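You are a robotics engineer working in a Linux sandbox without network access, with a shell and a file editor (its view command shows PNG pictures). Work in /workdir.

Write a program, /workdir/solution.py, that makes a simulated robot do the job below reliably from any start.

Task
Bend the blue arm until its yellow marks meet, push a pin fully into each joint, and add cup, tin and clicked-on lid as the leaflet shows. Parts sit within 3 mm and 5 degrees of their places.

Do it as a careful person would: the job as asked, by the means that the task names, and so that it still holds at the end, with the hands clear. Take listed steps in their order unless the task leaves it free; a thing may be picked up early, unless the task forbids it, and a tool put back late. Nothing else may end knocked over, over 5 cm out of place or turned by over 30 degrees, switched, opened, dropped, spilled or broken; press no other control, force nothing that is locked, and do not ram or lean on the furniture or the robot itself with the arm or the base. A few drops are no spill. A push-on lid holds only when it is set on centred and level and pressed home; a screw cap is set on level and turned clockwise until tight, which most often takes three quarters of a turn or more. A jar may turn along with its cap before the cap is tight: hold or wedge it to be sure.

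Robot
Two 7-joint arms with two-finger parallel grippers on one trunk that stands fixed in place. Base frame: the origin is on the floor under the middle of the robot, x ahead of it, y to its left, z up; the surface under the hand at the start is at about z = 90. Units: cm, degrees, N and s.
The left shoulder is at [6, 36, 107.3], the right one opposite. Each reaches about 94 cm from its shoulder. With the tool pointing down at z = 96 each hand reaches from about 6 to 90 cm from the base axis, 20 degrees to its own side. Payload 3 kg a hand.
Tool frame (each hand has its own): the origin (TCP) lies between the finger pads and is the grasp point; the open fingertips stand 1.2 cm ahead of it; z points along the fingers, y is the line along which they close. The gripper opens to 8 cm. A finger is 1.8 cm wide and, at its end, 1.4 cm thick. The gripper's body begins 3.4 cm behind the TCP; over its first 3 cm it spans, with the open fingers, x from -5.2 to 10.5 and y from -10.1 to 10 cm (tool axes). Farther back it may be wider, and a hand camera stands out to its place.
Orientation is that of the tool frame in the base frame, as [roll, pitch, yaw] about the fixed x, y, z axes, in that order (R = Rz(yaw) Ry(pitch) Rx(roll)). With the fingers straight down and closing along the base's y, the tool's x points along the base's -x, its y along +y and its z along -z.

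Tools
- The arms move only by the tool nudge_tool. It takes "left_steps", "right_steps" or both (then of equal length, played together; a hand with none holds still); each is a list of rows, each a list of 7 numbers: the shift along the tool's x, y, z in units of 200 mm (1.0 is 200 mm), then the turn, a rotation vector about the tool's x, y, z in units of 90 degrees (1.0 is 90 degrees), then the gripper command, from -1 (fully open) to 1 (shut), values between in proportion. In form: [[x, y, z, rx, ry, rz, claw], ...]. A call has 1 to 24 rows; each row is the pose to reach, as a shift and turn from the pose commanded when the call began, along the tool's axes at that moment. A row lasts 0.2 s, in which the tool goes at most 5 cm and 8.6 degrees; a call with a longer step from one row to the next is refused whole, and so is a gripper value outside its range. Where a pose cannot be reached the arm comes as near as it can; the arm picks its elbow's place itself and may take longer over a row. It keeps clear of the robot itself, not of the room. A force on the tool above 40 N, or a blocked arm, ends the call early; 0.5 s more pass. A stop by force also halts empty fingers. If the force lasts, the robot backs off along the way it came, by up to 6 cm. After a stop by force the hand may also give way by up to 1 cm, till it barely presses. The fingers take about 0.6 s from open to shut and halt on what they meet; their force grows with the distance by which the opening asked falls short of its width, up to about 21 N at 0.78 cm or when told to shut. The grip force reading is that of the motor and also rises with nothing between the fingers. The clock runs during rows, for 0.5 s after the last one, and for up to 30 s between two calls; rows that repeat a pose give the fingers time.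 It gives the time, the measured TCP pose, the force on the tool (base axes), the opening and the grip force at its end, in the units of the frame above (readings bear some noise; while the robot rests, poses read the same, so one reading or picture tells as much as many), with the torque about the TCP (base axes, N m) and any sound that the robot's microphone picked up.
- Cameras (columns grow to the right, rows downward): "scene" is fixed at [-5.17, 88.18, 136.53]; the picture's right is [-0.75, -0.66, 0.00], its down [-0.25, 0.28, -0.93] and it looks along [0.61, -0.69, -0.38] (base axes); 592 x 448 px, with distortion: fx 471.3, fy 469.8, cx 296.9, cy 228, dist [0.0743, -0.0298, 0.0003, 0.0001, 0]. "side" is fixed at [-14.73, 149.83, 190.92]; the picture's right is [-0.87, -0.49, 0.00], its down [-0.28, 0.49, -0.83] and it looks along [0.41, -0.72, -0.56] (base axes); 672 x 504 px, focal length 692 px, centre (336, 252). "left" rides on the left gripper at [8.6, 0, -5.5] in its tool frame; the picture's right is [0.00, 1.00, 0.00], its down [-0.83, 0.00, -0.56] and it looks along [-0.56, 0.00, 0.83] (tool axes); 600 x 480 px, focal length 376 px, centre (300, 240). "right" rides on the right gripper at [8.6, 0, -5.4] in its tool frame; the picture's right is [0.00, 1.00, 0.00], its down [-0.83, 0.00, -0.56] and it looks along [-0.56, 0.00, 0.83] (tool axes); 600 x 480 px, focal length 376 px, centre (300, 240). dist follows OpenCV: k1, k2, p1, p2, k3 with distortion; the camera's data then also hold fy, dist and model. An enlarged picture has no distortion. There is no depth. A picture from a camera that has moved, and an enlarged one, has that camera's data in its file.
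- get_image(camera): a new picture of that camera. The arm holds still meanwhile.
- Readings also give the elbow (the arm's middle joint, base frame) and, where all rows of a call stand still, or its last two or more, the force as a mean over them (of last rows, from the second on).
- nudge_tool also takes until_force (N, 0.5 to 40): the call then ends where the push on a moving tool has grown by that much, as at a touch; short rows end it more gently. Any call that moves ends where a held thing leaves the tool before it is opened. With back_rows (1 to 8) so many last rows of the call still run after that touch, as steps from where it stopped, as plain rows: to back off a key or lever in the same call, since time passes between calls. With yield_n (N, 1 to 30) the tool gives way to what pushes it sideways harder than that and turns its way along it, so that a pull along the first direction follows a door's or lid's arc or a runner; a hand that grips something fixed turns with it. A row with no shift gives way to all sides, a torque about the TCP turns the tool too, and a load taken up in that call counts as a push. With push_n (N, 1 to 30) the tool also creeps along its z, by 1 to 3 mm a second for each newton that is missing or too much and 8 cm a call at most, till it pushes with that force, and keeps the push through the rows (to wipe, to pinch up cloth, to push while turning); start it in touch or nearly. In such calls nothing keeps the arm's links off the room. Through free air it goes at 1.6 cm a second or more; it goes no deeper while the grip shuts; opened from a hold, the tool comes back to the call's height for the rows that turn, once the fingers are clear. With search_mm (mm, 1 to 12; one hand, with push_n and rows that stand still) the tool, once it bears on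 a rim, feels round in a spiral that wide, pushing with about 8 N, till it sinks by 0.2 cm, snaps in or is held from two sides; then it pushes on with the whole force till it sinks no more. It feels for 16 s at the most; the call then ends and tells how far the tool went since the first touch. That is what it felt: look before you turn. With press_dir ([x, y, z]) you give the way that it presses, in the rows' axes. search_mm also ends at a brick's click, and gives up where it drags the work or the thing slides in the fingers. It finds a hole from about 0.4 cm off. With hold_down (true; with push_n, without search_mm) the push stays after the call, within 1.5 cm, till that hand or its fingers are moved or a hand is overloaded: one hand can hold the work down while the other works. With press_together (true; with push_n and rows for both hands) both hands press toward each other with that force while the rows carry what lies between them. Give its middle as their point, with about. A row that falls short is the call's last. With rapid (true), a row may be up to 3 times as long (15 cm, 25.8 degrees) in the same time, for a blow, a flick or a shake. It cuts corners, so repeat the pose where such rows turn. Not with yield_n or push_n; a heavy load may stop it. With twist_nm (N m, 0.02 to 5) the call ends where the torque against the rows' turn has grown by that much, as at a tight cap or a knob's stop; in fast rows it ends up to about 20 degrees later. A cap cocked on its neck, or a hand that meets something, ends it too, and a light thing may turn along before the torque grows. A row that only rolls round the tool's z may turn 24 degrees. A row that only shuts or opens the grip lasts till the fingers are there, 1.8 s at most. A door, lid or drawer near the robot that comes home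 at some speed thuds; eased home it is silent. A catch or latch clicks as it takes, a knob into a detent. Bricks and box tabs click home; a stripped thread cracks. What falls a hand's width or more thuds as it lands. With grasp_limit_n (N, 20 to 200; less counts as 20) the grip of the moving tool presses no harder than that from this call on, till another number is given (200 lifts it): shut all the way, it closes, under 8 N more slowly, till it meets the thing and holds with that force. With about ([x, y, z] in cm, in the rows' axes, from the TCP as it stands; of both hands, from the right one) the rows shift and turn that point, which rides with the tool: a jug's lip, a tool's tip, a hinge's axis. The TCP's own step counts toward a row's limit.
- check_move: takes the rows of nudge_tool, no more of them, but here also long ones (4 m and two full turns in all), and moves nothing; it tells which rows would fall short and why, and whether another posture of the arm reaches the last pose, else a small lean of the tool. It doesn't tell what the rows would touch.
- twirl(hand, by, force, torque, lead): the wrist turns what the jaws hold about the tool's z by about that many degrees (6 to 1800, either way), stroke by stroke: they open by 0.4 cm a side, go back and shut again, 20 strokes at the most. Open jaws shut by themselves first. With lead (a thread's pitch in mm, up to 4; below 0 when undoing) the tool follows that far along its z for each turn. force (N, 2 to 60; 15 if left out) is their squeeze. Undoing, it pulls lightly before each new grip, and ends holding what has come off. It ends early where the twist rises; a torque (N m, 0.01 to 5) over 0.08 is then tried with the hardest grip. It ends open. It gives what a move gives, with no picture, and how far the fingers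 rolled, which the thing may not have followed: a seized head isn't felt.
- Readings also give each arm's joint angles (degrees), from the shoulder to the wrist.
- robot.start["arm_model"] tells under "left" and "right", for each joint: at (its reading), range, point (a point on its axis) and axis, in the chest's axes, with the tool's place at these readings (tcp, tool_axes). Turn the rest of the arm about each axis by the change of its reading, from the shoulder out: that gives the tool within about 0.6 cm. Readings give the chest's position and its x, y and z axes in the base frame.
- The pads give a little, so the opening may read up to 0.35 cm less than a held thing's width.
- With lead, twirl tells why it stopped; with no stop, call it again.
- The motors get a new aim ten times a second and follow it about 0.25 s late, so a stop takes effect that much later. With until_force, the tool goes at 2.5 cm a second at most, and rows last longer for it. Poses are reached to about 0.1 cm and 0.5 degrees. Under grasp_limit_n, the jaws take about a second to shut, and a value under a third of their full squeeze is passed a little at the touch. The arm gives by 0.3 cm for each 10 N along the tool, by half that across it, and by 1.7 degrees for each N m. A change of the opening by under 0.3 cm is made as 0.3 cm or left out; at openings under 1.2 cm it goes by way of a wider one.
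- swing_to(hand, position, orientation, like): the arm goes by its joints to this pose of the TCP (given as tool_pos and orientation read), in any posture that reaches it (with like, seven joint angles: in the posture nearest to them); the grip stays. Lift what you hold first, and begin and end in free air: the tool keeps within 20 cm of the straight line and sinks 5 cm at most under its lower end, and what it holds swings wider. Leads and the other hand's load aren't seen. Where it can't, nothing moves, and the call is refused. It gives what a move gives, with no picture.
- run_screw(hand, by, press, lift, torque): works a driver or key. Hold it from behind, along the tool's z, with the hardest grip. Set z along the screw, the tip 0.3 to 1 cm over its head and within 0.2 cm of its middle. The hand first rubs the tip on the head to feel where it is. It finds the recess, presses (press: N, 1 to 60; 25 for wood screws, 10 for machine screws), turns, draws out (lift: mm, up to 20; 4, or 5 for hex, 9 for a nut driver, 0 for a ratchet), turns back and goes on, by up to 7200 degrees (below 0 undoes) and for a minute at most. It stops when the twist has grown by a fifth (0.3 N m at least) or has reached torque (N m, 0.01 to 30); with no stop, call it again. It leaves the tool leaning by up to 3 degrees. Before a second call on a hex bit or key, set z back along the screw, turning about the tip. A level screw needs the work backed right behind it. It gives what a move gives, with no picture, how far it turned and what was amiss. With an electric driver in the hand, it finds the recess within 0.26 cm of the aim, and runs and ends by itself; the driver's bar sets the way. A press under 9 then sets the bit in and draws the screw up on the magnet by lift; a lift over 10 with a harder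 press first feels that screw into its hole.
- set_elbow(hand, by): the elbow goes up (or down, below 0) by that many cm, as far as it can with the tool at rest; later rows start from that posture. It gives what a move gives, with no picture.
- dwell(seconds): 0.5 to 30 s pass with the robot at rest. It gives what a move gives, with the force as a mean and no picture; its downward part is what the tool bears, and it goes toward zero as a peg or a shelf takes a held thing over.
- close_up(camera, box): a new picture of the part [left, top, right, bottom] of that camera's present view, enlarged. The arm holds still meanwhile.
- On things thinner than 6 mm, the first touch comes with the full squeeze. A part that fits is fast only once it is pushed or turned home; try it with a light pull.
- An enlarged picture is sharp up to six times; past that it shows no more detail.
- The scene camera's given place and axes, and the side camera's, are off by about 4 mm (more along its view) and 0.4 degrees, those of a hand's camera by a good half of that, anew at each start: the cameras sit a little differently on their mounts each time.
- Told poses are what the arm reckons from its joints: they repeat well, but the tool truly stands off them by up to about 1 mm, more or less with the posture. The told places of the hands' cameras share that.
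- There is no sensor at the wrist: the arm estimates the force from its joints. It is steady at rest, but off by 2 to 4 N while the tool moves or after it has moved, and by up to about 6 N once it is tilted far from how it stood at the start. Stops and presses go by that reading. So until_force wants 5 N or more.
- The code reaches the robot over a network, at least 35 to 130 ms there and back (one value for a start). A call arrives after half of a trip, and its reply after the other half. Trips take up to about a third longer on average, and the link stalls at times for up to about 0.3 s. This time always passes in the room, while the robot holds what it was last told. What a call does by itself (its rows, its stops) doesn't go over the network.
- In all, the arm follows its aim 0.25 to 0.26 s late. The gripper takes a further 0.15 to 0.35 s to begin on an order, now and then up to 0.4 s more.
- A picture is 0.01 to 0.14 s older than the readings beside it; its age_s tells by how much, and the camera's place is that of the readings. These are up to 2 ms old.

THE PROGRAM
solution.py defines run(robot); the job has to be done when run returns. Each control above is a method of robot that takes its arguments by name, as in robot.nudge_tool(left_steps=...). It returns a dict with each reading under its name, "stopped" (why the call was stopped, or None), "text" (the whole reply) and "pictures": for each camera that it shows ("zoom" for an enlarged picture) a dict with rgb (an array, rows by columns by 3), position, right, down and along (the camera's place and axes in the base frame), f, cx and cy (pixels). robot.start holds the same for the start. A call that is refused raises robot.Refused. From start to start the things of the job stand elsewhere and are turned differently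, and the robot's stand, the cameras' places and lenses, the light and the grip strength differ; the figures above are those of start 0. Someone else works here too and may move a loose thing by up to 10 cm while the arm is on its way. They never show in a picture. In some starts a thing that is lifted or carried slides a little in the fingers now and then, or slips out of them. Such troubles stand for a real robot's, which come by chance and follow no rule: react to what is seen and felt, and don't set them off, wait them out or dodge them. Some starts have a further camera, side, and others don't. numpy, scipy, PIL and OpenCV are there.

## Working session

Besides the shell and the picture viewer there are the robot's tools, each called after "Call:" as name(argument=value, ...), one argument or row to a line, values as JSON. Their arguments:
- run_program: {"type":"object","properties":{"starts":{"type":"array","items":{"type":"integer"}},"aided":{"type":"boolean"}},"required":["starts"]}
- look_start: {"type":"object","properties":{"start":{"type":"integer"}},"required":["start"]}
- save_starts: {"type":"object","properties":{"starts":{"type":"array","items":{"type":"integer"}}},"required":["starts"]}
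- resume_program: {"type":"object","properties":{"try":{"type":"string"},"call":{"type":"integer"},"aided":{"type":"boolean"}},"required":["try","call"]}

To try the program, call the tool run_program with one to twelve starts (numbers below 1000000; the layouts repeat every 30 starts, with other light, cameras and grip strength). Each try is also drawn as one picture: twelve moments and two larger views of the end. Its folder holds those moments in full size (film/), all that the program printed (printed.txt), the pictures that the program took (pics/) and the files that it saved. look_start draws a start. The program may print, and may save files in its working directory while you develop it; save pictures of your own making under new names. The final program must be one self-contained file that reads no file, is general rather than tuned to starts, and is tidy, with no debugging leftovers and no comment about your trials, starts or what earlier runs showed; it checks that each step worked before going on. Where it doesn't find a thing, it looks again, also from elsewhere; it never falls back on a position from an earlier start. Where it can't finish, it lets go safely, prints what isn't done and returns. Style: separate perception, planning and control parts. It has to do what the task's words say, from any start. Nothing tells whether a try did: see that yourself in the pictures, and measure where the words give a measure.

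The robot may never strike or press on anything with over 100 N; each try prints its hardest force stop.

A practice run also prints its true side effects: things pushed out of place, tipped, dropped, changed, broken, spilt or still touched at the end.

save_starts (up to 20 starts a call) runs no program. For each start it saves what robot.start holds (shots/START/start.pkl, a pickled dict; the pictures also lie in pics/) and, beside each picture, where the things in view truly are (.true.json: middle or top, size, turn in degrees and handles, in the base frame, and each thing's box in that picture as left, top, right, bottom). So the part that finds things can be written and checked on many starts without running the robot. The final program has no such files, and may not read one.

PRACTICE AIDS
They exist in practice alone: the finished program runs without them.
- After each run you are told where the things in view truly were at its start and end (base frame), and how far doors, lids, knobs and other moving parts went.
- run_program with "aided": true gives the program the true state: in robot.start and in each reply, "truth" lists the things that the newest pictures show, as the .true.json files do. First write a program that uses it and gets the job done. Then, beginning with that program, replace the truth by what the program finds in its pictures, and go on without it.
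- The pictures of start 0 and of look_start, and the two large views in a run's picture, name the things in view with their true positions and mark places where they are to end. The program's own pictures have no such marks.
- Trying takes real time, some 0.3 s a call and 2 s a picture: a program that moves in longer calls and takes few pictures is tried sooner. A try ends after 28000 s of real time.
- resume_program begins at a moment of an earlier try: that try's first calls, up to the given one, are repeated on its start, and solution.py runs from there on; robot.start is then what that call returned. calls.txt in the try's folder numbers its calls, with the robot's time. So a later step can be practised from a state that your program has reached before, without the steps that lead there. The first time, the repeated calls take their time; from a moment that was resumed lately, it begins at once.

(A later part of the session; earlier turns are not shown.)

```bash
cd /workdir; cat src/e_tracker.py; ls runs/064_start421; ls runs/064_start421/pics | tail -60; cat runs/064_start421/printed.txt | tail -50
```

```text
# --------------------------------------------------------------------------
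# Perception: keeping the scene up to date
# --------------------------------------------------------------------------

COUNTS = {"cup": 1, "pin": 4, "tin": 1, "lid": 1}
MOUNT_SPREAD = (0.2, 0.2, 0.3, 0.25, 0.25, 0.25)
# How far the tool may truly stand off its told pose.
STRAY_SPREAD = (0.07, 0.07, 0.07, 0.1, 0.1, 0.1)
# Shifts and turns that a part may have made between the fingers, the least first.
SLIPS = sorted(itertools.product((0, -0.25, 0.25, -0.5, 0.5), (0, -10, 10, -20, 20, -30, 30)),
               key=lambda slip: 30 * abs(slip[0]) + abs(slip[1]))
# The share of a part's edges that a picture has to confirm.
TRUSTED = 0.52


def convincing(kind, pose, fit, count):
    """Whether a fit shows a loose part.

    A pin's head alone does not tell which way round it lies, and a vessel on its side is easily
    mistaken for any two long edges.
    """
    if fit.quality <= TRUSTED or fit.count <= count:
        return False
    if kind == "pin":
        shown, shares = fit.by_group([1] * len(PARTS[kind]))
        return shown[1] < 15 or shares[1] > 0.3
    return abs(pose.z[2]) > 0.9 or fit.evenness > 0.35


class Tracker:
    """Follows the things on the table, and learns how each hand's camera truly sits on its mount.

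    The scene holds the blue arm where it stands relative to the tool's told pose at the last look;
    offset tells how far that is from its true place.
    """

    def __init__(self):
        self.scene = Scene()
        self.mounts, self.offset = np.zeros(12), np.zeros(8)
        self.covariance = np.diag(np.square((1, 1, 0.05, 4, 1, 1, 1, 1) + 2 * MOUNT_SPREAD))
        self.unseen = np.zeros((0, 3))

    @staticmethod
    def camera(view, mounts, stray=np.zeros(6)):
        first = 6 * HANDS.index(view.hand)
        true_mount = view.tool @ small_pose(stray) @ CAMERA @ small_pose(mounts[first:first + 6])
        return true_mount @ (view.tool @ CAMERA).inverse() @ view.told

    def calibrate(self, views):
        """Learn a camera's mount from its open fingers, which stand alike in all of its views."""
        blend = copy.copy(views[0])
        blend.rgb, blend.gap = np.mean([view.rgb for view in views], 0), None
        fingers = [(solid, blend.tool) for solid in finger_solids(views[0].gap)]
        first = 6 * HANDS.index(blend.hand)
        guesses = [self.mounts + shift * np.eye(12)[first + axis]
                   for axis, shift in ((0, 0.0), (0, -0.25), (0, 0.25), (1, -0.25), (1, 0.25))]
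        fit = max((fit_edges([blend], lambda _: fingers, guess, self.covariance[8:, 8:], (0.7, 0.4, 0.2, 0.1, 0.06),
                             lambda values, _: self.camera(blend, values), spacing=0.1, tolerance=0.04)
                   for guess in guesses), key=lambda fit: fit.quality)
        if fit.quality > 0.7:
            self.mounts, self.covariance[8:, 8:] = fit.values, fit.covariance + np.eye(12) * 0.02 ** 2

    def survey(self, views):
        """Find the blue arm, the furniture and the parts. Tells whether the blue arm was found."""
        scene = self.scene
        for hand in HANDS:
            self.calibrate([view for view in views if view.hand == hand])
        for view in views:
            view.camera = self.camera(view, self.mounts)
        scene.arm = np.append(find_base(views), np.zeros(4))
        if not self.find_joints(views):
            scene.arm = None
            return False
        holder = find_holder(views, scene.solids(), scene.arm[:3])
        if holder is not None:
            scene.furniture["holder"] = (HOLDER, holder)
        leaflet = find_leaflet(views, scene.solids())
        if leaflet is not None:
            scene.furniture["leaflet"] = (LEAFLET, leaflet)
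        self.search_anew()
        self.search(views)
        return True

    def fit_arm(self, views, arm, covariance, reaches, links=5):
        """Fit the first links of the blue arm, the cameras' mounts and how the tool strays in each view."""
        prior = np.concatenate([arm, self.mounts, np.zeros(6 * len(views))])
        return fit_edges(views, lambda values: self.scene.assembly(values[:8], links), prior,
                         block_diag(covariance, np.diag(np.square(STRAY_SPREAD * len(views)))), reaches,
                         lambda values, i: self.camera(views[i], values[8:20], values[20 + 6 * i:]),
                         self.scene.solids(links=0), 0.5)

    def adopt(self, fit, views):
        """Take a fit over if all links agree with the views, and tell whether they do."""
        sizes = [len(items) for items in LINKS] + [len(PARTS[thing.kind]) for thing in self.scene.riders()]
        shown, shares = fit.by_group(sizes)
        self.last=fit;fit.parts=(shown,shares)  # dev
        good = fit.quality > 0.6 and fit.count > 40 and (shares[:5][shown[:5] > 30] > 0.5).all()
        if good:
            self.covariance, self.mounts = fit.covariance[:20, :20], fit.values[8:20]
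            self.offset[:3] = -views[0].tool.R @ fit.values[20:23] * (len(views) == 1)
            self.scene.set_arm(fit.values[:8] + self.offset)
        for view in views:
            view.camera = self.camera(view, self.mounts)
        return good

    def find_joints(self, views):
        """Find all joint angles afresh, from the base outward."""
        arm, covariance = self.scene.arm - self.offset, self.covariance.copy()
        covariance[4:8, 4:8] += np.eye(4) * 10.0 ** 2
        for joint in range(4):
            arm = self.fit_arm(views, arm, covariance, (1.0, 0.5, 0.25), joint + 1).values[:8]
            arm[4 + joint] = find_angle(views, arm, joint, self.scene.solids(links=0))
        return self.adopt(self.fit_arm(views, arm, covariance, (0.8, 0.4, 0.2, 0.12)), views)

    def loosen(self, spreads):
        """Take in that each joint may have turned by about so much."""
        self.covariance[4:8, 4:8] += np.diag(np.square(spreads))

    def follow_arm(self, view):
        """Refit the blue arm. Tells whether the view shows it as expected."""
        return self.adopt(self.fit_arm([view], self.scene.arm - self.offset, self.covariance, (0.7, 0.4, 0.2, 0.12)),
                          [view])

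    def follow_parts(self, view, held=None):
        """Refit the loose parts that the view should show, and look for any that have been moved."""
        scene = self.scene
        for thing in scene.things:
            others = scene.solids([thing])
            if thing is held or not thing.sure:
                thing.sightings = []
            if thing.link is None and thing is not held and view.sees(thing.skin(), others).mean() > 0.5:
                guess = self.way_up(thing, view, others) if thing.fallen and thing.kind != "pin" else thing.pose
                pose, fit = fit_resting(thing.kind, guess, [view], scene, others)
                if convincing(thing.kind, pose, fit, 15):
                    thing.pose, thing.sure = pose, True
                elif view.shows(thing, others, 0.7):
                    thing.sure = False
        self.search([view])

    def way_up(self, thing, view, others):
        """The resting pose of a fallen vessel that agrees best with its latest views; one alone may mislead."""
        thing.sightings = thing.sightings[-3:] + [view]
        fits = self.fits_near(thing.kind, view.project(thing.middle), view, thing.sightings, others, True)
        return best_of([fit_resting(thing.kind, thing.pose, thing.sightings, self.scene, others)] + fits)[0]

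    def proud(self, thing, seat, way, view):
        """How far a part that was put in along a way stands out of its seat; None where the view does not show it."""
        if abs(unit(seat.p - view.camera.p) @ way) > 0.9:
            return None
        others, spread = self.scene.solids([thing]), (0.05, 0.05, 0.4, 1, 1, 1)
        fits = [fit_part(thing.kind, seat.shifted(-out * way), [view], others, spread, axes_along(way), spacing=0.2)
                for out in (np.arange(0, SHAFT - 0.5, 0.6) if thing.kind == "pin" else (0.0,))]
        pose, fit = best_of(fits)
        self.last=fit  # dev
        return (seat.p - pose.p) @ way if fit.quality > TRUSTED and fit.count > 15 else None

    def missing(self, kind):
        return COUNTS[kind] - sum(thing.sure for thing in self.scene.things if thing.kind == kind)

    def search_anew(self):
        """Count all of the table as not yet searched."""
        cells = table_cells(TABLE + 1.5, 3.0).reshape(-1, 1, 3)
        self.unseen = cells[clearance(np.dstack([cells, np.zeros((len(cells), 1))]), self.scene.solids()) > 0, 0]

    def next_to_search(self, near):
        """The spot that is nearest to a given one among those not yet searched, or None."""
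        if not len(self.unseen):
            return None
        nearest = np.linalg.norm(self.unseen - near, axis=1).argmin()
        spot = self.unseen[nearest]
        self.unseen = self.unseen[np.linalg.norm(self.unseen - spot, axis=1) > 4]
        return spot

    def search(self, views):
        scene = self.scene
        for kind, view in itertools.product(COUNTS, views):
            if self.missing(kind) > 0 or kind in ("pin", "cup"):
                self.search_view(kind, view, views)
        for kind in COUNTS:
            if self.missing(kind) <= 0:
                scene.things = [thing for thing in scene.things if thing.sure or thing.kind != kind]
        for view in views:
            if len(self.unseen):
                rays = [view.sees(self.unseen + shift, scene.solids()) for shift in (2 * X, -2 * X, 2 * Y, -2 * Y)]
                close = np.linalg.norm(self.unseen - view.camera.p, axis=1) < 62
                self.unseen = self.unseen[(np.sum(rays, 0) < 3) | ~close]

    def fits_near(self, kind, pixel, view, views, others, any_way_up):
        """The best fit near a pixel of a part that rests as usual, and of one that does not; each if it convinces."""
        found = []
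        for rests in (RESTS[kind][:1], RESTS[kind][1:])[:1 + any_way_up]:
            fits = [fit_resting(kind, guess, views, self.scene, others)
                    for guess in distinct(matching_poses(view, kind, pixel, rests, self.scene, others))[:3]]
            if fits and convincing(kind, *best_of(fits), 25):
                found.append(best_of(fits))
        return found

    def search_view(self, kind, view, views):
        def lost():
            return [thing for thing in self.scene.things if not thing.sure]

        for pixel in eye_catchers(view, kind, self.scene.solids(lost())):
            known = self.scene.solids(lost())
            fits = self.fits_near(kind, pixel, view, views, known, any(thing.kind == kind for thing in lost()))
            if fits:
                thing = Thing(kind, best_of(fits)[0])
                if view.shows(thing, known, 0.4) and clearance(thing.bulk(), known) > -0.7:
                    self.enter(thing, view)

    def enter(self, found, view):
        """Add a part to the scene, as the nearest one of its kind that has been lost if there is any."""
        lost = [thing for thing in self.scene.loose(found.kind) if not thing.sure]
        if lost:
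            thing = min(lost, key=lambda thing: np.linalg.norm(thing.pose.p - found.pose.p))
            thing.pose, thing.sure, thing.sightings = found.pose, True, [view]
        else:
            self.scene.things.append(found)

    def in_hand(self, thing, view):
        """The pose of a held part: the least slip among those that explain its outline best. None if none does."""
        def score(pose, fit):
            end_on = thing.kind == "pin" and fit.by_group([1, 1, 1])[0][1] < 8
            likelihood = math.exp(-(angle_between(pose.z, thing.pose.z) / 35) ** 2) * (0.3 if end_on else 1.0)
            return fit.length * fit.quality ** 12 * likelihood

        pivot = thing.pose(Z * EYE_CATCHER[thing.kind][0])
        sight = Pose(pivot, axes(pivot - view.camera.p, view.tool.R[:, 1]))
        guesses = [sight @ Pose(Y * shift, spin(X * turn)) @ sight.inverse() @ thing.pose for shift, turn in SLIPS]
        others = self.scene.solids([thing])
        fits = [fit_part(thing.kind, guess, [view], others, (0.05, 0.3, 0.15, 8, 1, 1), sight.R,
                         (0.2, 0.12, 0.08, 0.06), close=True, spacing=0.12) for guess in guesses]
        scores = np.array([score(pose, fit) for pose, fit in fits])
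        pose, fit = fits[np.argmax(scores >= 0.9 * scores.max())]
        self.last=fit  # dev
        return pose if fit.quality > TRUSTED and fit.count > 25 else None
calls.txt
film
film.png
pics
printed.txt
solution.py
557_left.json
557_left.png
564_left.json
564_left.png
568_left.json
568_left.png
571_left.json
571_left.png
577_left.json
577_left.png
587_left.json
587_left.png
590_left.json
590_left.png
596_left.json
596_left.png
603_left.json
603_left.png
607_left.json
607_left.png
609_left.json
609_left.png
619_left.json
619_left.png
623_left.json
623_left.png
626_left.json
626_left.png
632_left.json
632_left.png
635_left.json
635_left.png
638_left.json
638_left.png
644_left.json
644_left.png
647_left.json
647_left.png
653_left.json
653_left.png
659_left.json
659_left.png
662_left.json
662_left.png
665_left.json
665_left.png
671_left.json
671_left.png
675_left.json
675_left.png
678_left.json
678_left.png
684_left.json
684_left.png
686_left.json
686_left.png
689_left.json
689_left.png
695_left.json
695_left.png
Turret pin: the pin is not where it was.
Lid: a swing was stopped: stopped (right hand): the held thing left the tool; the commanded pose is now the measured one.
Check: the lid slipped out of the fingers.
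Lid: the lid is not where it was.
Lid: the lid is not between the fingers.
Lid: the way is no longer free.
Lid: the lid is not where it was.
Lid: the lid is not between the fingers.
Lid: the way is no longer free.
Lid: the lid is not between the fingers.
Lid: the lid is not between the fingers.
Lid: the lid is not between the fingers.
Lid: the lid is not between the fingers.
Lid: the lid is not where it was.
Lid: the lid is not between the fingers.
Lid: the lid is not between the fingers.
Lid: the lid is not between the fingers.
Lid: the lid is not between the fingers.
Lid: the lid is not between the fingers.
Lid: the lid is not between the fingers.
Not done: lid, cup.
```

```bash
cd /workdir; sed -n 315,470p runs/064_start421/calls.txt | cut -c1-150; ls runs/064_start421/pics | grep png | tr '\n' ' '; cat mont.py
```

```text
315 633.0 s get_image
316 638.5 s swing_to
317 640.5 s swing_to
318 640.6 s get_image
319 643.3 s nudge_tool
320 647.3 s nudge_tool
321 647.4 s get_image
322 650.1 s nudge_tool
323 651.9 s nudge_tool
324 654.9 s nudge_tool
325 654.9 s get_image
326 655.5 s close_up
327 660.3 s swing_to
328 662.0 s swing_to
329 663.9 s swing_to
330 665.3 s swing_to
331 667.0 s nudge_tool
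332 667.1 s get_image
333 679.0 s swing_to
334 681.2 s swing_to
335 682.6 s swing_to
336 683.9 s swing_to
337 685.7 s nudge_tool
338 685.8 s get_image
339 698.0 s swing_to
340 698.0 s get_image
341 709.3 s swing_to
342 709.4 s get_image
343 721.2 s swing_to
344 722.8 s swing_to
345 725.4 s swing_to
346 725.4 s get_image
347 741.6 s swing_to
348 744.5 s swing_to
349 746.9 s swing_to
350 746.9 s get_image
351 755.9 s swing_to
352 757.6 s swing_to
353 759.3 s swing_to
354 761.8 s swing_to
355 763.5 s swing_to
356 763.6 s get_image
357 773.5 s swing_to
358 774.8 s swing_to
359 774.9 s get_image
360 784.5 s swing_to
361 786.0 s swing_to
362 786.0 s get_image
363 797.7 s swing_to
364 799.3 s swing_to
365 799.4 s get_image
366 812.9 s swing_to
367 814.4 s swing_to
368 814.5 s get_image
369 822.3 s swing_to
370 824.4 s swing_to
371 826.0 s swing_to
372 827.6 s swing_to
373 827.7 s get_image
374 837.9 s swing_to
375 840.5 s swing_to
376 842.0 s swing_to
377 843.4 s swing_to
378 844.8 s swing_to
379 847.0 s swing_to
380 847.0 s get_image
381 852.7 s swing_to
382 854.1 s swing_to
383 855.5 s swing_to
384 856.9 s swing_to
385 858.6 s swing_to
386 861.0 s swing_to
387 861.0 s get_image
388 872.5 s swing_to
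389 874.6 s swing_to
390 876.0 s swing_to
391 877.4 s swing_to
392 878.8 s swing_to
393 880.2 s swing_to
394 881.6 s swing_to
395 883.0 s swing_to
396 884.5 s swing_to
397 884.6 s get_image
398 894.7 s swing_to
399 896.5 s swing_to
400 898.3 s swing_to
401 900.3 s swing_to
402 902.6 s swing_to
403 902.7 s get_image
404 911.5 s swing_to
405 913.6 s swing_to
406 913.7 s get_image
407 921.5 s swing_to
408 923.8 s swing_to
409 926.2 s swing_to
410 928.6 s swing_to
411 928.6 s get_image
412 939.3 s swing_to
413 940.9 s swing_to
414 942.5 s swing_to
415 942.6 s get_image
416 949.7 s swing_to
417 952.2 s swing_to
418 952.2 s get_image
419 960.1 s swing_to
420 962.2 s swing_to
421 962.3 s get_image
422 967.6 s swing_to
423 969.2 s swing_to
424 969.3 s get_image
425 972.8 s swing_to
426 974.6 s swing_to
427 974.7 s get_image
428 977.9 s swing_to
429 979.4 s swing_to
430 980.9 s swing_to
431 980.9 s get_image
432 1012.2 s swing_to
433 1013.6 s swing_to
434 1014.9 s swing_to
435 1016.3 s swing_to
436 1017.8 s swing_to
437 1017.8 s get_image
438 1020.9 s nudge_tool
439 1024.9 s nudge_tool
440 1024.9 s get_image
441 1030.3 s nudge_tool
442 1032.0 s nudge_tool
443 1033.8 s nudge_tool
444 1036.8 s nudge_tool
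445 1038.5 s nudge_tool
446 1038.6 s get_image
447 1069.4 s swing_to
448 1069.5 s get_image
449 1073.9 s swing_to
450 1073.9 s get_image
451 1105.5 s swing_to
452 1107.1 s swing_to
453 1107.1 s get_image
454 1111.6 s swing_to
455 1111.7 s get_image
456 1116.1 s nudge_tool
457 1120.0 s nudge_tool
458 1120.1 s get_image
459 1125.9 s nudge_tool
460 1127.7 s nudge_tool
461 1129.4 s nudge_tool
462 1132.4 s nudge_tool
463 1134.0 s nudge_tool
464 1134.0 s get_image
465 1140.1 s swing_to
466 1141.8 s swing_to
467 1141.8 s get_image
468 1145.7 s nudge_tool
469 1149.6 s nudge_tool
470 1149.7 s get_image
000_left.png 000_right.png 000_scene.png 000_side.png 007_right.png 009_right.png 012_right.png 019_left.png 023_left.png 026_left.png 030_left.png 046_right.png 052_left.png 070_right.png 075_right.png 096_left.png 104_right.png 118_right.png 124_right.png 136_right.png 140_right.png 152_right.png 158_left.png 161_left.png 165_left.png 170_left.png 174_left.png 178_left.png 179_zoom.png 189_left.png 190_zoom.png 193_left.png 209_right.png 216_left.png 219_left.png 224_left.png 225_zoom.png 232_left.png 233_zoom.png 236_left.png 252_right.png 259_left.png 262_left.png 266_left.png 267_zoom.png 270_left.png 271_zoom.png 274_left.png 288_right.png 296_left.png 300_left.png 304_left.png 305_zoom.png 314_left.png 315_zoom.png 317_left.png 333_right.png 335_right.png 338_right.png 343_right.png 344_zoom.png 347_right.png 348_zoom.png 350_right.png 359_right.png 362_right.png 365_right.png 369_right.png 370_zoom.png 377_right.png 383_left.png 385_left.png 388_left.png 392_right.png 397_left.png 403_right.png 406_right.png 409_right.png 413_right.png 416_right.png 421_left.png 429_right.png 436_left.png 446_left.png 453_right.png 456_right.png 461_left.png 466_right.png 469_left.png 472_right.png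 475_right.png 478_right.png 482_left.png 489_left.png 492_left.png 498_left.png 501_left.png 503_left.png 506_left.png 508_left.png 511_left.png 518_left.png 521_left.png 524_left.png 527_left.png 529_left.png 532_left.png 539_left.png 541_left.png 545_left.png 551_left.png 553_left.png 557_left.png 564_left.png 568_left.png 571_left.png 577_left.png 587_left.png 590_left.png 596_left.png 603_left.png 607_left.png 609_left.png 619_left.png 623_left.png 626_left.png 632_left.png 635_left.png 638_left.png 644_left.png 647_left.png 653_left.png 659_left.png 662_left.png 665_left.png 671_left.png 675_left.png 678_left.png 684_left.png 686_left.png 689_left.png 695_left.png import sys
from PIL import Image, ImageDraw
def mont(files,out,cols=3,scale=1.0,labels=None):
    ims=[Image.open(f).convert('RGB') if isinstance(f,str) else f for f in files]
    ims=[i.resize((int(i.width*scale),int(i.height*scale)),Image.LANCZOS) for i in ims]
    w=max(i.width for i in ims);h=max(i.height for i in ims)
    rows=(len(ims)+cols-1)//cols
    M=Image.new('RGB',(w*cols,h*rows))
    d=ImageDraw.Draw(M)
    for k,i in enumerate(ims):
        M.paste(i,((k%cols)*w,(k//cols)*h))
        l=labels[k] if labels else (files[k][-32:] if isinstance(files[k],str) else str(k))
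        d.text(((k%cols)*w+3,(k//cols)*h+3),l,fill=(255,255,0))
    M.save(out)
if __name__=='__main__':
    mont(sys.argv[4:],sys.argv[1],int(sys.argv[2]),float(sys.argv[3]))
```

```bash
cd /workdir; cat src/b_shapes.py src/d_parts.py
```

```text
# --------------------------------------------------------------------------
# Shapes of the parts and of the robot's hand
# --------------------------------------------------------------------------

BLUE = (-0.5, -0.5, 1.0)
NOT_BLUE = (0.5, 0.5, -1.0)
HOLE = (0.0, 0.0, -1.0)
DARK = (-0.33, -0.33, -0.33)
METAL = (0.0, 0.0, 0.0)
RED = (1.0, -0.5, -0.5)
ORANGE = (1.0, 0.0, -1.0)

# The blue arm, drawn with its marks together. Its frame stands on the table under the turret's
# axis, x runs along the three level joints, and the arm reaches toward -y.
JOINTS = ("turret", "shoulder", "elbow", "wrist")
# How far a pinned level joint gives under a load.
PLAY = 3.9
JOINT_RANGES = ((-45, 60), (-30, 45), (-90, 15), (-45, 75))
PLATE = (-9.0, 8.5, -17.5, 9.0)
PLATE_TOP, BASE_TOP, TURRET_TOP = 0.75, 3.8, 5.0
SHOULDER = vec(0, 10.5)
ELBOW = 17 * polar(110)
WRIST = 14 * polar(235)
FRONT = (-2.15, -0.38)
BACK = (-0.13, 1.9)
WRIST_RING = vec(-1.25, -6.7, 0.58)
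CUP_RING = vec(-5.8, -13.5, 1.35)
# For each joint: the link that has the mouth of its pin's hole, the mouth, and the way in.
HOLES = (
    (1, np.append(5.52 * polar(121.9), TURRET_TOP), -Z),
    (2, np.append(FRONT[0], 1.9 * polar(80)), X),
    (2, np.append(FRONT[0], ELBOW + 1.9 * polar(70)), X),
    (4, np.append(FRONT[0], 1.9 * polar(90)), X),
)


def blue_arm_links():
    """Solids and decals of base, turret, upper arm, forearm and wrist, each in its own frame."""
    def face_mark(degrees, inner, outer, centre, x):
        return Decal(at_x(dash(degrees, inner, outer, 0.36, centre), x), -X, NOT_BLUE)

    def top_mark(inner, outer, z):
        return Decal(at_z(dash(195, inner, outer, 0.36), z), Z, NOT_BLUE)

    def cap(centre):
        return Decal(at_x(circle(0.86, centre, 20), FRONT[0] - 0.09), -X, NOT_BLUE)

    def hole(joint):
        _, mouth, way = HOLES[joint]
        return Decal(Pose(mouth, axes_along(way))(at_z(circle(0.33, n=12), 0)), -way, HOLE)

    def motor(centre):
        return slab_x(circle(2.3, centre, 16), BACK[1], 3.5)

    origin, r = vec(0, 0), 1.25
    plate = [(x, y, r) for x in (PLATE[0] + r, PLATE[1] - r) for y in (PLATE[2] + r, PLATE[3] - r)]
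    c, s = polar(235)
    cover = rectangle(4.15, 10.3, 3.0, 4.5) @ vec((c, s), (s, -c))
    base = [slab_z(rounded(plate, 16), 0, PLATE_TOP, DARK), drum(PLATE_TOP, BASE_TOP, 7.47, BLUE),
            top_mark(6.67, 7.43, BASE_TOP), drum(PLATE_TOP, CUP_RING[2], 2.42, centre=CUP_RING[:2], n=16)]
    turret = [drum(BASE_TOP, TURRET_TOP, 6.58, BLUE),
              slab_x(rounded([(*SHOULDER, 3.57), (-2.9, TURRET_TOP, 0.1), (2.9, TURRET_TOP, 0.1)]), *BACK, BLUE),
              motor(SHOULDER), top_mark(5.36, 6.56, TURRET_TOP), hole(0),
              face_mark(10, 2.85, 3.52, SHOULDER, BACK[0])]
    upper = [slab_x(rounded([(0, 0, 2.8), (*ELBOW, 2.56)]), *FRONT, BLUE), cap(origin), cap(ELBOW), hole(1), hole(2),
             face_mark(10, 1.78, 2.62, origin, FRONT[0]), face_mark(125, 1.57, 2.41, ELBOW, FRONT[0])]
    forearm = [slab_x(rounded([(0, 0, 3.28), (*WRIST, 3.18)]), *BACK, BLUE), slab_x(cover, 0.3, 1.6, BLUE),
               motor(origin), motor(WRIST),
               face_mark(125, 2.54, 3.17, origin, BACK[0]), face_mark(40, 2.51, 3.12, WRIST, BACK[0])]
    wrist = [slab_x(rounded([(0, 0, 2.51), (-3.18, 0, 0.99)]), *FRONT, BLUE), cap(origin), hole(3),
             face_mark(40, 1.56, 2.41, origin, FRONT[0]),
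             drum(-WRIST_RING[2], WRIST_RING[2], 2.56, METAL, True, WRIST_RING[:2], 24)]
    return base, turret, upper, forearm, wrist


LINKS = blue_arm_links()


def link_poses(values):
    """Frames of the five links for values (x, y, z, yaw, and the four joint angles)."""
    poses = [Pose(values[:3], spin(Z * values[3]))]
    for pivot, axis, angle in zip((vec(0, 0), SHOULDER, ELBOW, WRIST), (Z, X, X, X), values[4:8]):
        poses.append(poses[-1] @ Pose(np.append(0, pivot), spin(axis * angle)))
    return poses


def with_angle(values, joint, angle):
    values = np.array(values, float)
    values[4 + joint] = angle
    return values


def ring_offset(values):
    """How far the wrist's ring stands from where it is with all marks together."""
    straight = np.append(values[:4], np.zeros(4))
    return np.linalg.norm(link_poses(values)[4](WRIST_RING) - link_poses(straight)[4](WRIST_RING))


def blue_arm(values, links=5):
    return [(item, pose) for items, pose in zip(LINKS[:links], link_poses(values)) for item in items]


# A pin's frame lies in the middle of its head, with z toward the tip. Tin, lid and cup have
# their frames in the middle of the foot, with z up.
HEAD_RADIUS, HEAD_HALF, SHAFT_RADIUS, PIN_TIP = 0.8, 0.9, 0.3, 4.5
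SHAFT = PIN_TIP - HEAD_HALF
TIN_FLANGE, TIN_TOP, LID_FOOT, LID_TOP, CUP_TOP = 4.08, 7.0, 6.2, 3.4, 5.25
PIN_HEAD = lathe(((-HEAD_HALF, 0.65), (-0.855, 0.755), (-0.75, HEAD_RADIUS), (HEAD_HALF, HEAD_RADIUS)), RED, n=24)
SHAFT_PROFILE = ((HEAD_HALF, SHAFT_RADIUS), (PIN_TIP - 0.18, SHAFT_RADIUS), (PIN_TIP, 0.18))
PARTS = {
    "pin": [PIN_HEAD, lathe(SHAFT_PROFILE, METAL, n=12)],
    "tin": [lathe(((0, 1.7), (TIN_FLANGE, 2.0)), METAL), drum(TIN_FLANGE, 4.35, 2.35, METAL, n=32),
            drum(4.35, TIN_TOP, 2.0, METAL, n=32), Decal(at_z(circle(1.9, n=32), TIN_TOP), Z, DARK)],
    "lid": [drum(0, 1.22, 2.35, METAL, True, n=32), lathe(((1.22, 2.35), (2.0, 0.88))),
            lathe(((2.0, 0.88), (LID_TOP - 0.12, 0.88), (LID_TOP, 0.76)), METAL, n=24),
            Decal(at_z(circle(2.03, n=32), 0), -Z, METAL)],
    "cup": [lathe(((0, 1.78), (CUP_TOP, 2.54)), ORANGE)],
}
# The parts in the detail that a close look shows, and that tells how they are tilted.
CLOSE_PARTS = dict(PARTS, cup=[lathe(((0, 1.68), (0.06, 1.82), (0.2, 1.88), (CUP_TOP, 2.555)), ORANGE)],
                   pin=[PIN_HEAD, lathe(SHAFT_PROFILE, METAL, True, n=12),
                        Decal(at_z(circle(HEAD_RADIUS, n=24), HEAD_HALF), Z, METAL)])
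# Spheres along each part's axis, as (z, radius), that stand for it while it is carried.
BULK = {"pin": ((-0.3, 0.9), (0.3, 0.9), (1.6, 0.4), (2.4, 0.4), (3.3, 0.4), (4.2, 0.4)),
        "tin": ((1.4, 2.0), (4.2, 2.4), (5.6, 2.2)), "lid": ((1.0, 2.4), (2.6, 1.1)),
        "cup": ((1.5, 2.2), (4.0, 2.7))}

HOLDER = box(-8.5, 8.5, -2.5, 2.5, 0, 4, DARK)
# The leaflet's frame lies in the middle of its lower edge, with x leading behind it.
LEAFLET_WIDTH, LEAFLET_RISE = 42.0, vec(13.5, 0, 26.5)
LEAFLET = Solid([at_z(rectangle(-1, 20, -23, 23), 0), at_z(rectangle(12.5, 15.5, -23, 23), 27)])


def frame_on(place, axis):
    """A frame for a round thing, with x up where the thing lies."""
    return Pose(place, axes(axis, X if abs(axis[2]) > 0.75 else Z))


class Thing:
    """A part. One that fills a slot rides on a link of the blue arm; one that has fallen may lie any way up."""

    def __init__(self, kind, pose):
        self.kind, self.pose = kind, pose
        self.slot = self.link = self.seat = None
        self.sure, self.fallen, self.sightings = True, False, []

    def placed(self, pose=None):
        return [(item, pose or self.pose) for item in PARTS[self.kind]]

    def solids(self, pose):
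        return [(item, pose) for item in PARTS[self.kind] if isinstance(item, Solid)]

    def skin(self):
        return corners_of(self.placed())[::5]

    def bulk(self):
        return np.array([(*self.pose(Z * z), radius) for z, radius in BULK[self.kind]])

    @property
    def middle(self):
        return self.bulk()[:, :3].mean(0)


class Scene:
    """What is known of the things on the table."""

    def __init__(self):
        self.arm = None
        self.things = []
        self.furniture = {}

    def loose(self, kind):
        return [thing for thing in self.things if thing.kind == kind and thing.link is None]

    def riders(self):
        return [thing for thing in self.things if thing.link is not None]

    def filler(self, slot):
        return next((thing for thing in self.things if thing.slot == slot), None)

    def attach(self, thing, pose, slot, link):
        thing.pose, thing.slot, thing.link = pose, slot, link
        thing.seat = link_poses(self.arm)[link].inverse() @ pose

    def lose(self, thing, guess):
        thing.pose, thing.slot, thing.link, thing.sure, thing.fallen = guess, None, None, False, True

    def set_arm(self, values):
        self.arm = np.array(values, float)
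        for thing in self.riders():
            thing.pose = link_poses(self.arm)[thing.link] @ thing.seat

    def floor_at(self, spot):
        """The height of the table, or of the blue arm's plate, under a spot."""
        x, y, _ = link_poses(self.arm)[0].inverse()(spot)
        return TABLE + PLATE_TOP * (PLATE[0] < x < PLATE[1] and PLATE[2] < y < PLATE[3])

    def assembly(self, arm, links=5, without=()):
        """The first links of the blue arm with the parts that ride on them, for given values."""
        frames = link_poses(arm)
        return blue_arm(arm, links) + [part for thing in self.riders() if thing.link < links and thing not in without
                                       for part in thing.placed(frames[thing.link] @ thing.seat)]

    def solids(self, without=(), arm=None, links=5):
        """All placed solids but those of some things, with the blue arm as it is or as given."""
        placed = self.assembly(self.arm if arm is None else arm, links, without) + list(self.furniture.values())
        placed += [part for thing in self.things if thing.link is None and thing not in without
                   for part in thing.placed()]
        return [(item, pose) for item, pose in placed if isinstance(item, Solid)]


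# Where a hand's camera is meant to sit in the tool's frame.
CAMERA = Pose((8.6, 0, -5.45), axes(vec(-0.563, 0, 0.826), Y))
# A finger's pad in the tool's x and z: the centre and radius of its rounded corners, and where it begins.
PAD_CORNER, PAD_ROUND, PAD_BACK, PAD_THICKNESS = vec(0.41, 0, 0.73), 0.47, -0.55, 1.42


def fingertip(way):
    """The point of the shut fingers that leads when they move along a direction in the tool's frame."""
    return PAD_CORNER * (np.sign(way[0].round(3)), 0, 1) + PAD_ROUND * unit(way * (1, 0, 1))


def finger_solids(gap, margin=0.0):
    """The two fingers in the tool's frame."""
    x, _, z = PAD_CORNER
    pad = rounded([(side * u, v, radius + margin) for side in (1, -1)
                   for u, v, radius in ((x, z, PAD_ROUND), (x + PAD_ROUND - 0.02, PAD_BACK + 0.02, 0.02))], 24)
    solids = []
    for sign in (1, -1):
        def section(half, inner, outer, z):
            span = sorted((sign * (gap / 2 + inner - margin), sign * (gap / 2 + outer + margin)))
            return at_z(rectangle(-half - margin, half + margin, *span), z)
        faces = [np.insert(pad, 1, sign * (gap / 2 + y), 1) for y in (-margin / 3, PAD_THICKNESS + margin)]
        solids += [Solid(faces, METAL),
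                   Solid([section(1.0, 0.8, 1.6, PAD_BACK + 0.1), section(1.1, 1.0, 2.8, -2.4)]),
                   Solid([section(1.1, 1.0, 2.8, -2.4), section(1.1, 1.0, 2.8, -3.6)])]
    return solids


# --------------------------------------------------------------------------
# Perception: finding the loose parts
# --------------------------------------------------------------------------

# How each part can come to rest: the rise of its axis, and the height of its frame.
RESTS = {"pin": ((0, HEAD_RADIUS), (90, HEAD_HALF)), "cup": ((90, 0), (8, 1.76), (-90, CUP_TOP)),
         "tin": ((90, 0), (9, 1.68), (-90, TIN_TOP), (-7, 2.85)), "lid": ((90, 0), (-35, 2.62))}
# The point on each part's axis that catches the eye, and how far from it the eye may be caught.
EYE_CATCHER = {"pin": (0.0, 0.6), "cup": (2.8, 2.0), "tin": (4.0, 3.0), "lid": (1.5, 2.0)}
GRAIN = 0.15


def resting_axes(rise, step):
    """The directions, step degrees apart, of a part's axis that rises by so much."""
    turns = range(0, 360, step) if abs(rise) < 90 else (0,)
    return [heading(turn) * polar(rise)[0] + Z * polar(rise)[1] for turn in turns]


def log_slopes(view, blur):
    """How the logarithms of the colours change along rows and columns, per blur pixels."""
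    logs = cv2.GaussianBlur(np.log(view.rgb + 8.0), (0, 0), 0.9 * blur)
    return [cv2.Sobel(logs, cv2.CV_32F, *order, scale=blur / 8) for order in ((1, 0), (0, 1))]


def eye_catchers(view, kind, others):
    """Pixels at which a part of some kind may be, the likeliest first."""
    scale = view.f * max(0.5, -view.camera.z[2]) / (view.camera.p[2] - TABLE)
    free = ~view.mask([part for part in others if part[0] is not LINKS[0][0]])
    reddish, yellowish = tinted(view.rgb, (1, -1, 0)), tinted(view.rgb, (0, 1, -1))
    if kind == "pin":
        cue = cv2.GaussianBlur(np.float32(free & (reddish > 0.65) & (yellowish < 0.4)), (0, 0), 0.5 * scale) / 0.3
    elif kind == "cup":
        cue = cv2.GaussianBlur(np.float32(free & (reddish > 0.25) & (yellowish > 0.5)), (0, 0), 1.8 * scale) / 0.2
    else:
        u, v = (np.tanh(slope.mean(2) / 0.08) * free for slope in log_slopes(view, max(1.0, GRAIN * scale)))
        uu, uv, vv = (cv2.GaussianBlur(product, (0, 0), 1.6 * scale) for product in (u * u, u * v, v * v))
        cue = ((uu + vv) / 2 - np.hypot((uu - vv) / 2, uv)) / 0.025
    rows, columns = np.nonzero((cue > 1) & (cue >= cv2.dilate(cue, np.ones((round(1.5 * scale),) * 2))) & free)
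    pixels = np.column_stack([columns, rows])[np.argsort(-cue[rows, columns])]
    spots = view.on_level(pixels, TABLE + 1)
    low, high = np.transpose([AREA_X, AREA_Y])
    on_table = ((spots[:, :2] > low) & (spots[:, :2] < high)).all(1)
    return pixels[on_table & (np.linalg.norm(spots - view.camera.p, axis=1) < 80)][:8]


def matching_poses(view, kind, pixel, rests, scene, others):
    """Resting poses of a part near a pixel, the one whose outline lies best on the picture's edges first."""
    along, reach = EYE_CATCHER[kind]
    floor = scene.floor_at(view.on_level(pixel, TABLE + 1.5))
    grain = max(1.0, GRAIN * view.f / ((view.on_level(pixel, floor + 1) - view.camera.p) @ view.camera.z))
    slopes = log_slopes(view, grain)
    steps = np.arange(-round(reach / GRAIN), round(reach / GRAIN) + 1) * grain
    shifts = np.array(list(itertools.product(steps, steps)))
    found = []
    for rise, height in rests:
        for axis in resting_axes(rise, 12):
            def pose_at(spot):
                return frame_on(view.on_level(spot, floor + height + along * axis[2]) - along * axis, axis)

            edges = Edges(view, Thing(kind, pose_at(pixel)).placed(), others, 0.5)
            if len(edges.pixels) > 8:
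                across = sum(view.sample(edges.pixels + shifts[:, None], slope) * edges.normals[:, i:i + 1]
                             for i, slope in enumerate(slopes))
                strength = np.where(edges.tints.any(1), -(across * edges.tints).sum(2), np.abs(across.mean(2)))
                scores = np.tanh(strength / 0.1).sum(1) / (len(edges.pixels) + 8)
                found.append((scores.max(), pose_at(pixel + shifts[scores.argmax()])))
    return [pose for _, pose in sorted(found, key=lambda match: -match[0])]


def distinct(poses):
    """Those of the poses whose axes differ well from all before them."""
    kept = []
    for pose in poses:
        if all(angle_between(pose.z, other.z) > 30 for other in kept):
            kept.append(pose)
    return kept


def fit_part(kind, guess, views, others, spread, frame=np.eye(3), reaches=(0.5, 0.25, 0.12), close=False, spacing=0.3):
    """A part's pose near a guess, and the fit. spread holds the shifts and turns to expect in a frame."""
    pivot = guess(Z * EYE_CATCHER[kind][0])

    def pose_of(values):
        turn = spin(frame @ values[3:])
        return Pose(pivot + frame @ values[:3] + turn @ (guess.p - pivot), turn @ guess.R)

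    def shape(values):
        return list(zip((CLOSE_PARTS if close else PARTS)[kind], itertools.repeat(pose_of(values))))

    fit = fit_edges(views, shape, np.zeros(6), np.diag(np.square(spread)), reaches,
                    others=others, spacing=spacing, tolerance=0.07)
    return pose_of(fit.values), fit


def settled(kind, pose, scene):
    """The resting pose that is nearest to a pose. A part may lean where it lies on something."""
    rise = 90 - angle_between(pose.z, Z)
    rest, height = min(RESTS[kind], key=lambda rest: abs(rest[0] - rise))
    axis = pose.z if 5 < abs(rest - rise) < 20 else heading(azimuth(pose.z)) * polar(rest)[0] + Z * polar(rest)[1]
    return frame_on(np.append(pose.p[:2], scene.floor_at(pose.p) + height), axis)


def best_of(fits):
    return max(fits, key=lambda pair: pair[1].count * pair[1].quality)


def fit_resting(kind, guess, views, scene, others):
    """A resting pose near a guess. A pin's shaft is tried at several angles, as its gleam and shadow mislead."""
    lying = abs(guess.z[2]) < 0.95
    spread = (0.6, 0.6, 0.02) + ((1.5, 1.5, 15) if lying else (0.2, 0.2, 0.2))
    pose, fit = fit_part(kind, settled(kind, guess, scene), views, others, spread)
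    if kind == "pin" and lying and fit.quality < 0.9:
        turned = [Pose(pose.p, spin(Z * turn) @ pose.R) for turn in (-12, -6, 6, 12)]
        pose, fit = best_of([(pose, fit)] + [fit_part(kind, other, views, others, spread, reaches=(0.15, 0.1))
                                             for other in turned])
    return settled(kind, pose, scene), fit
```

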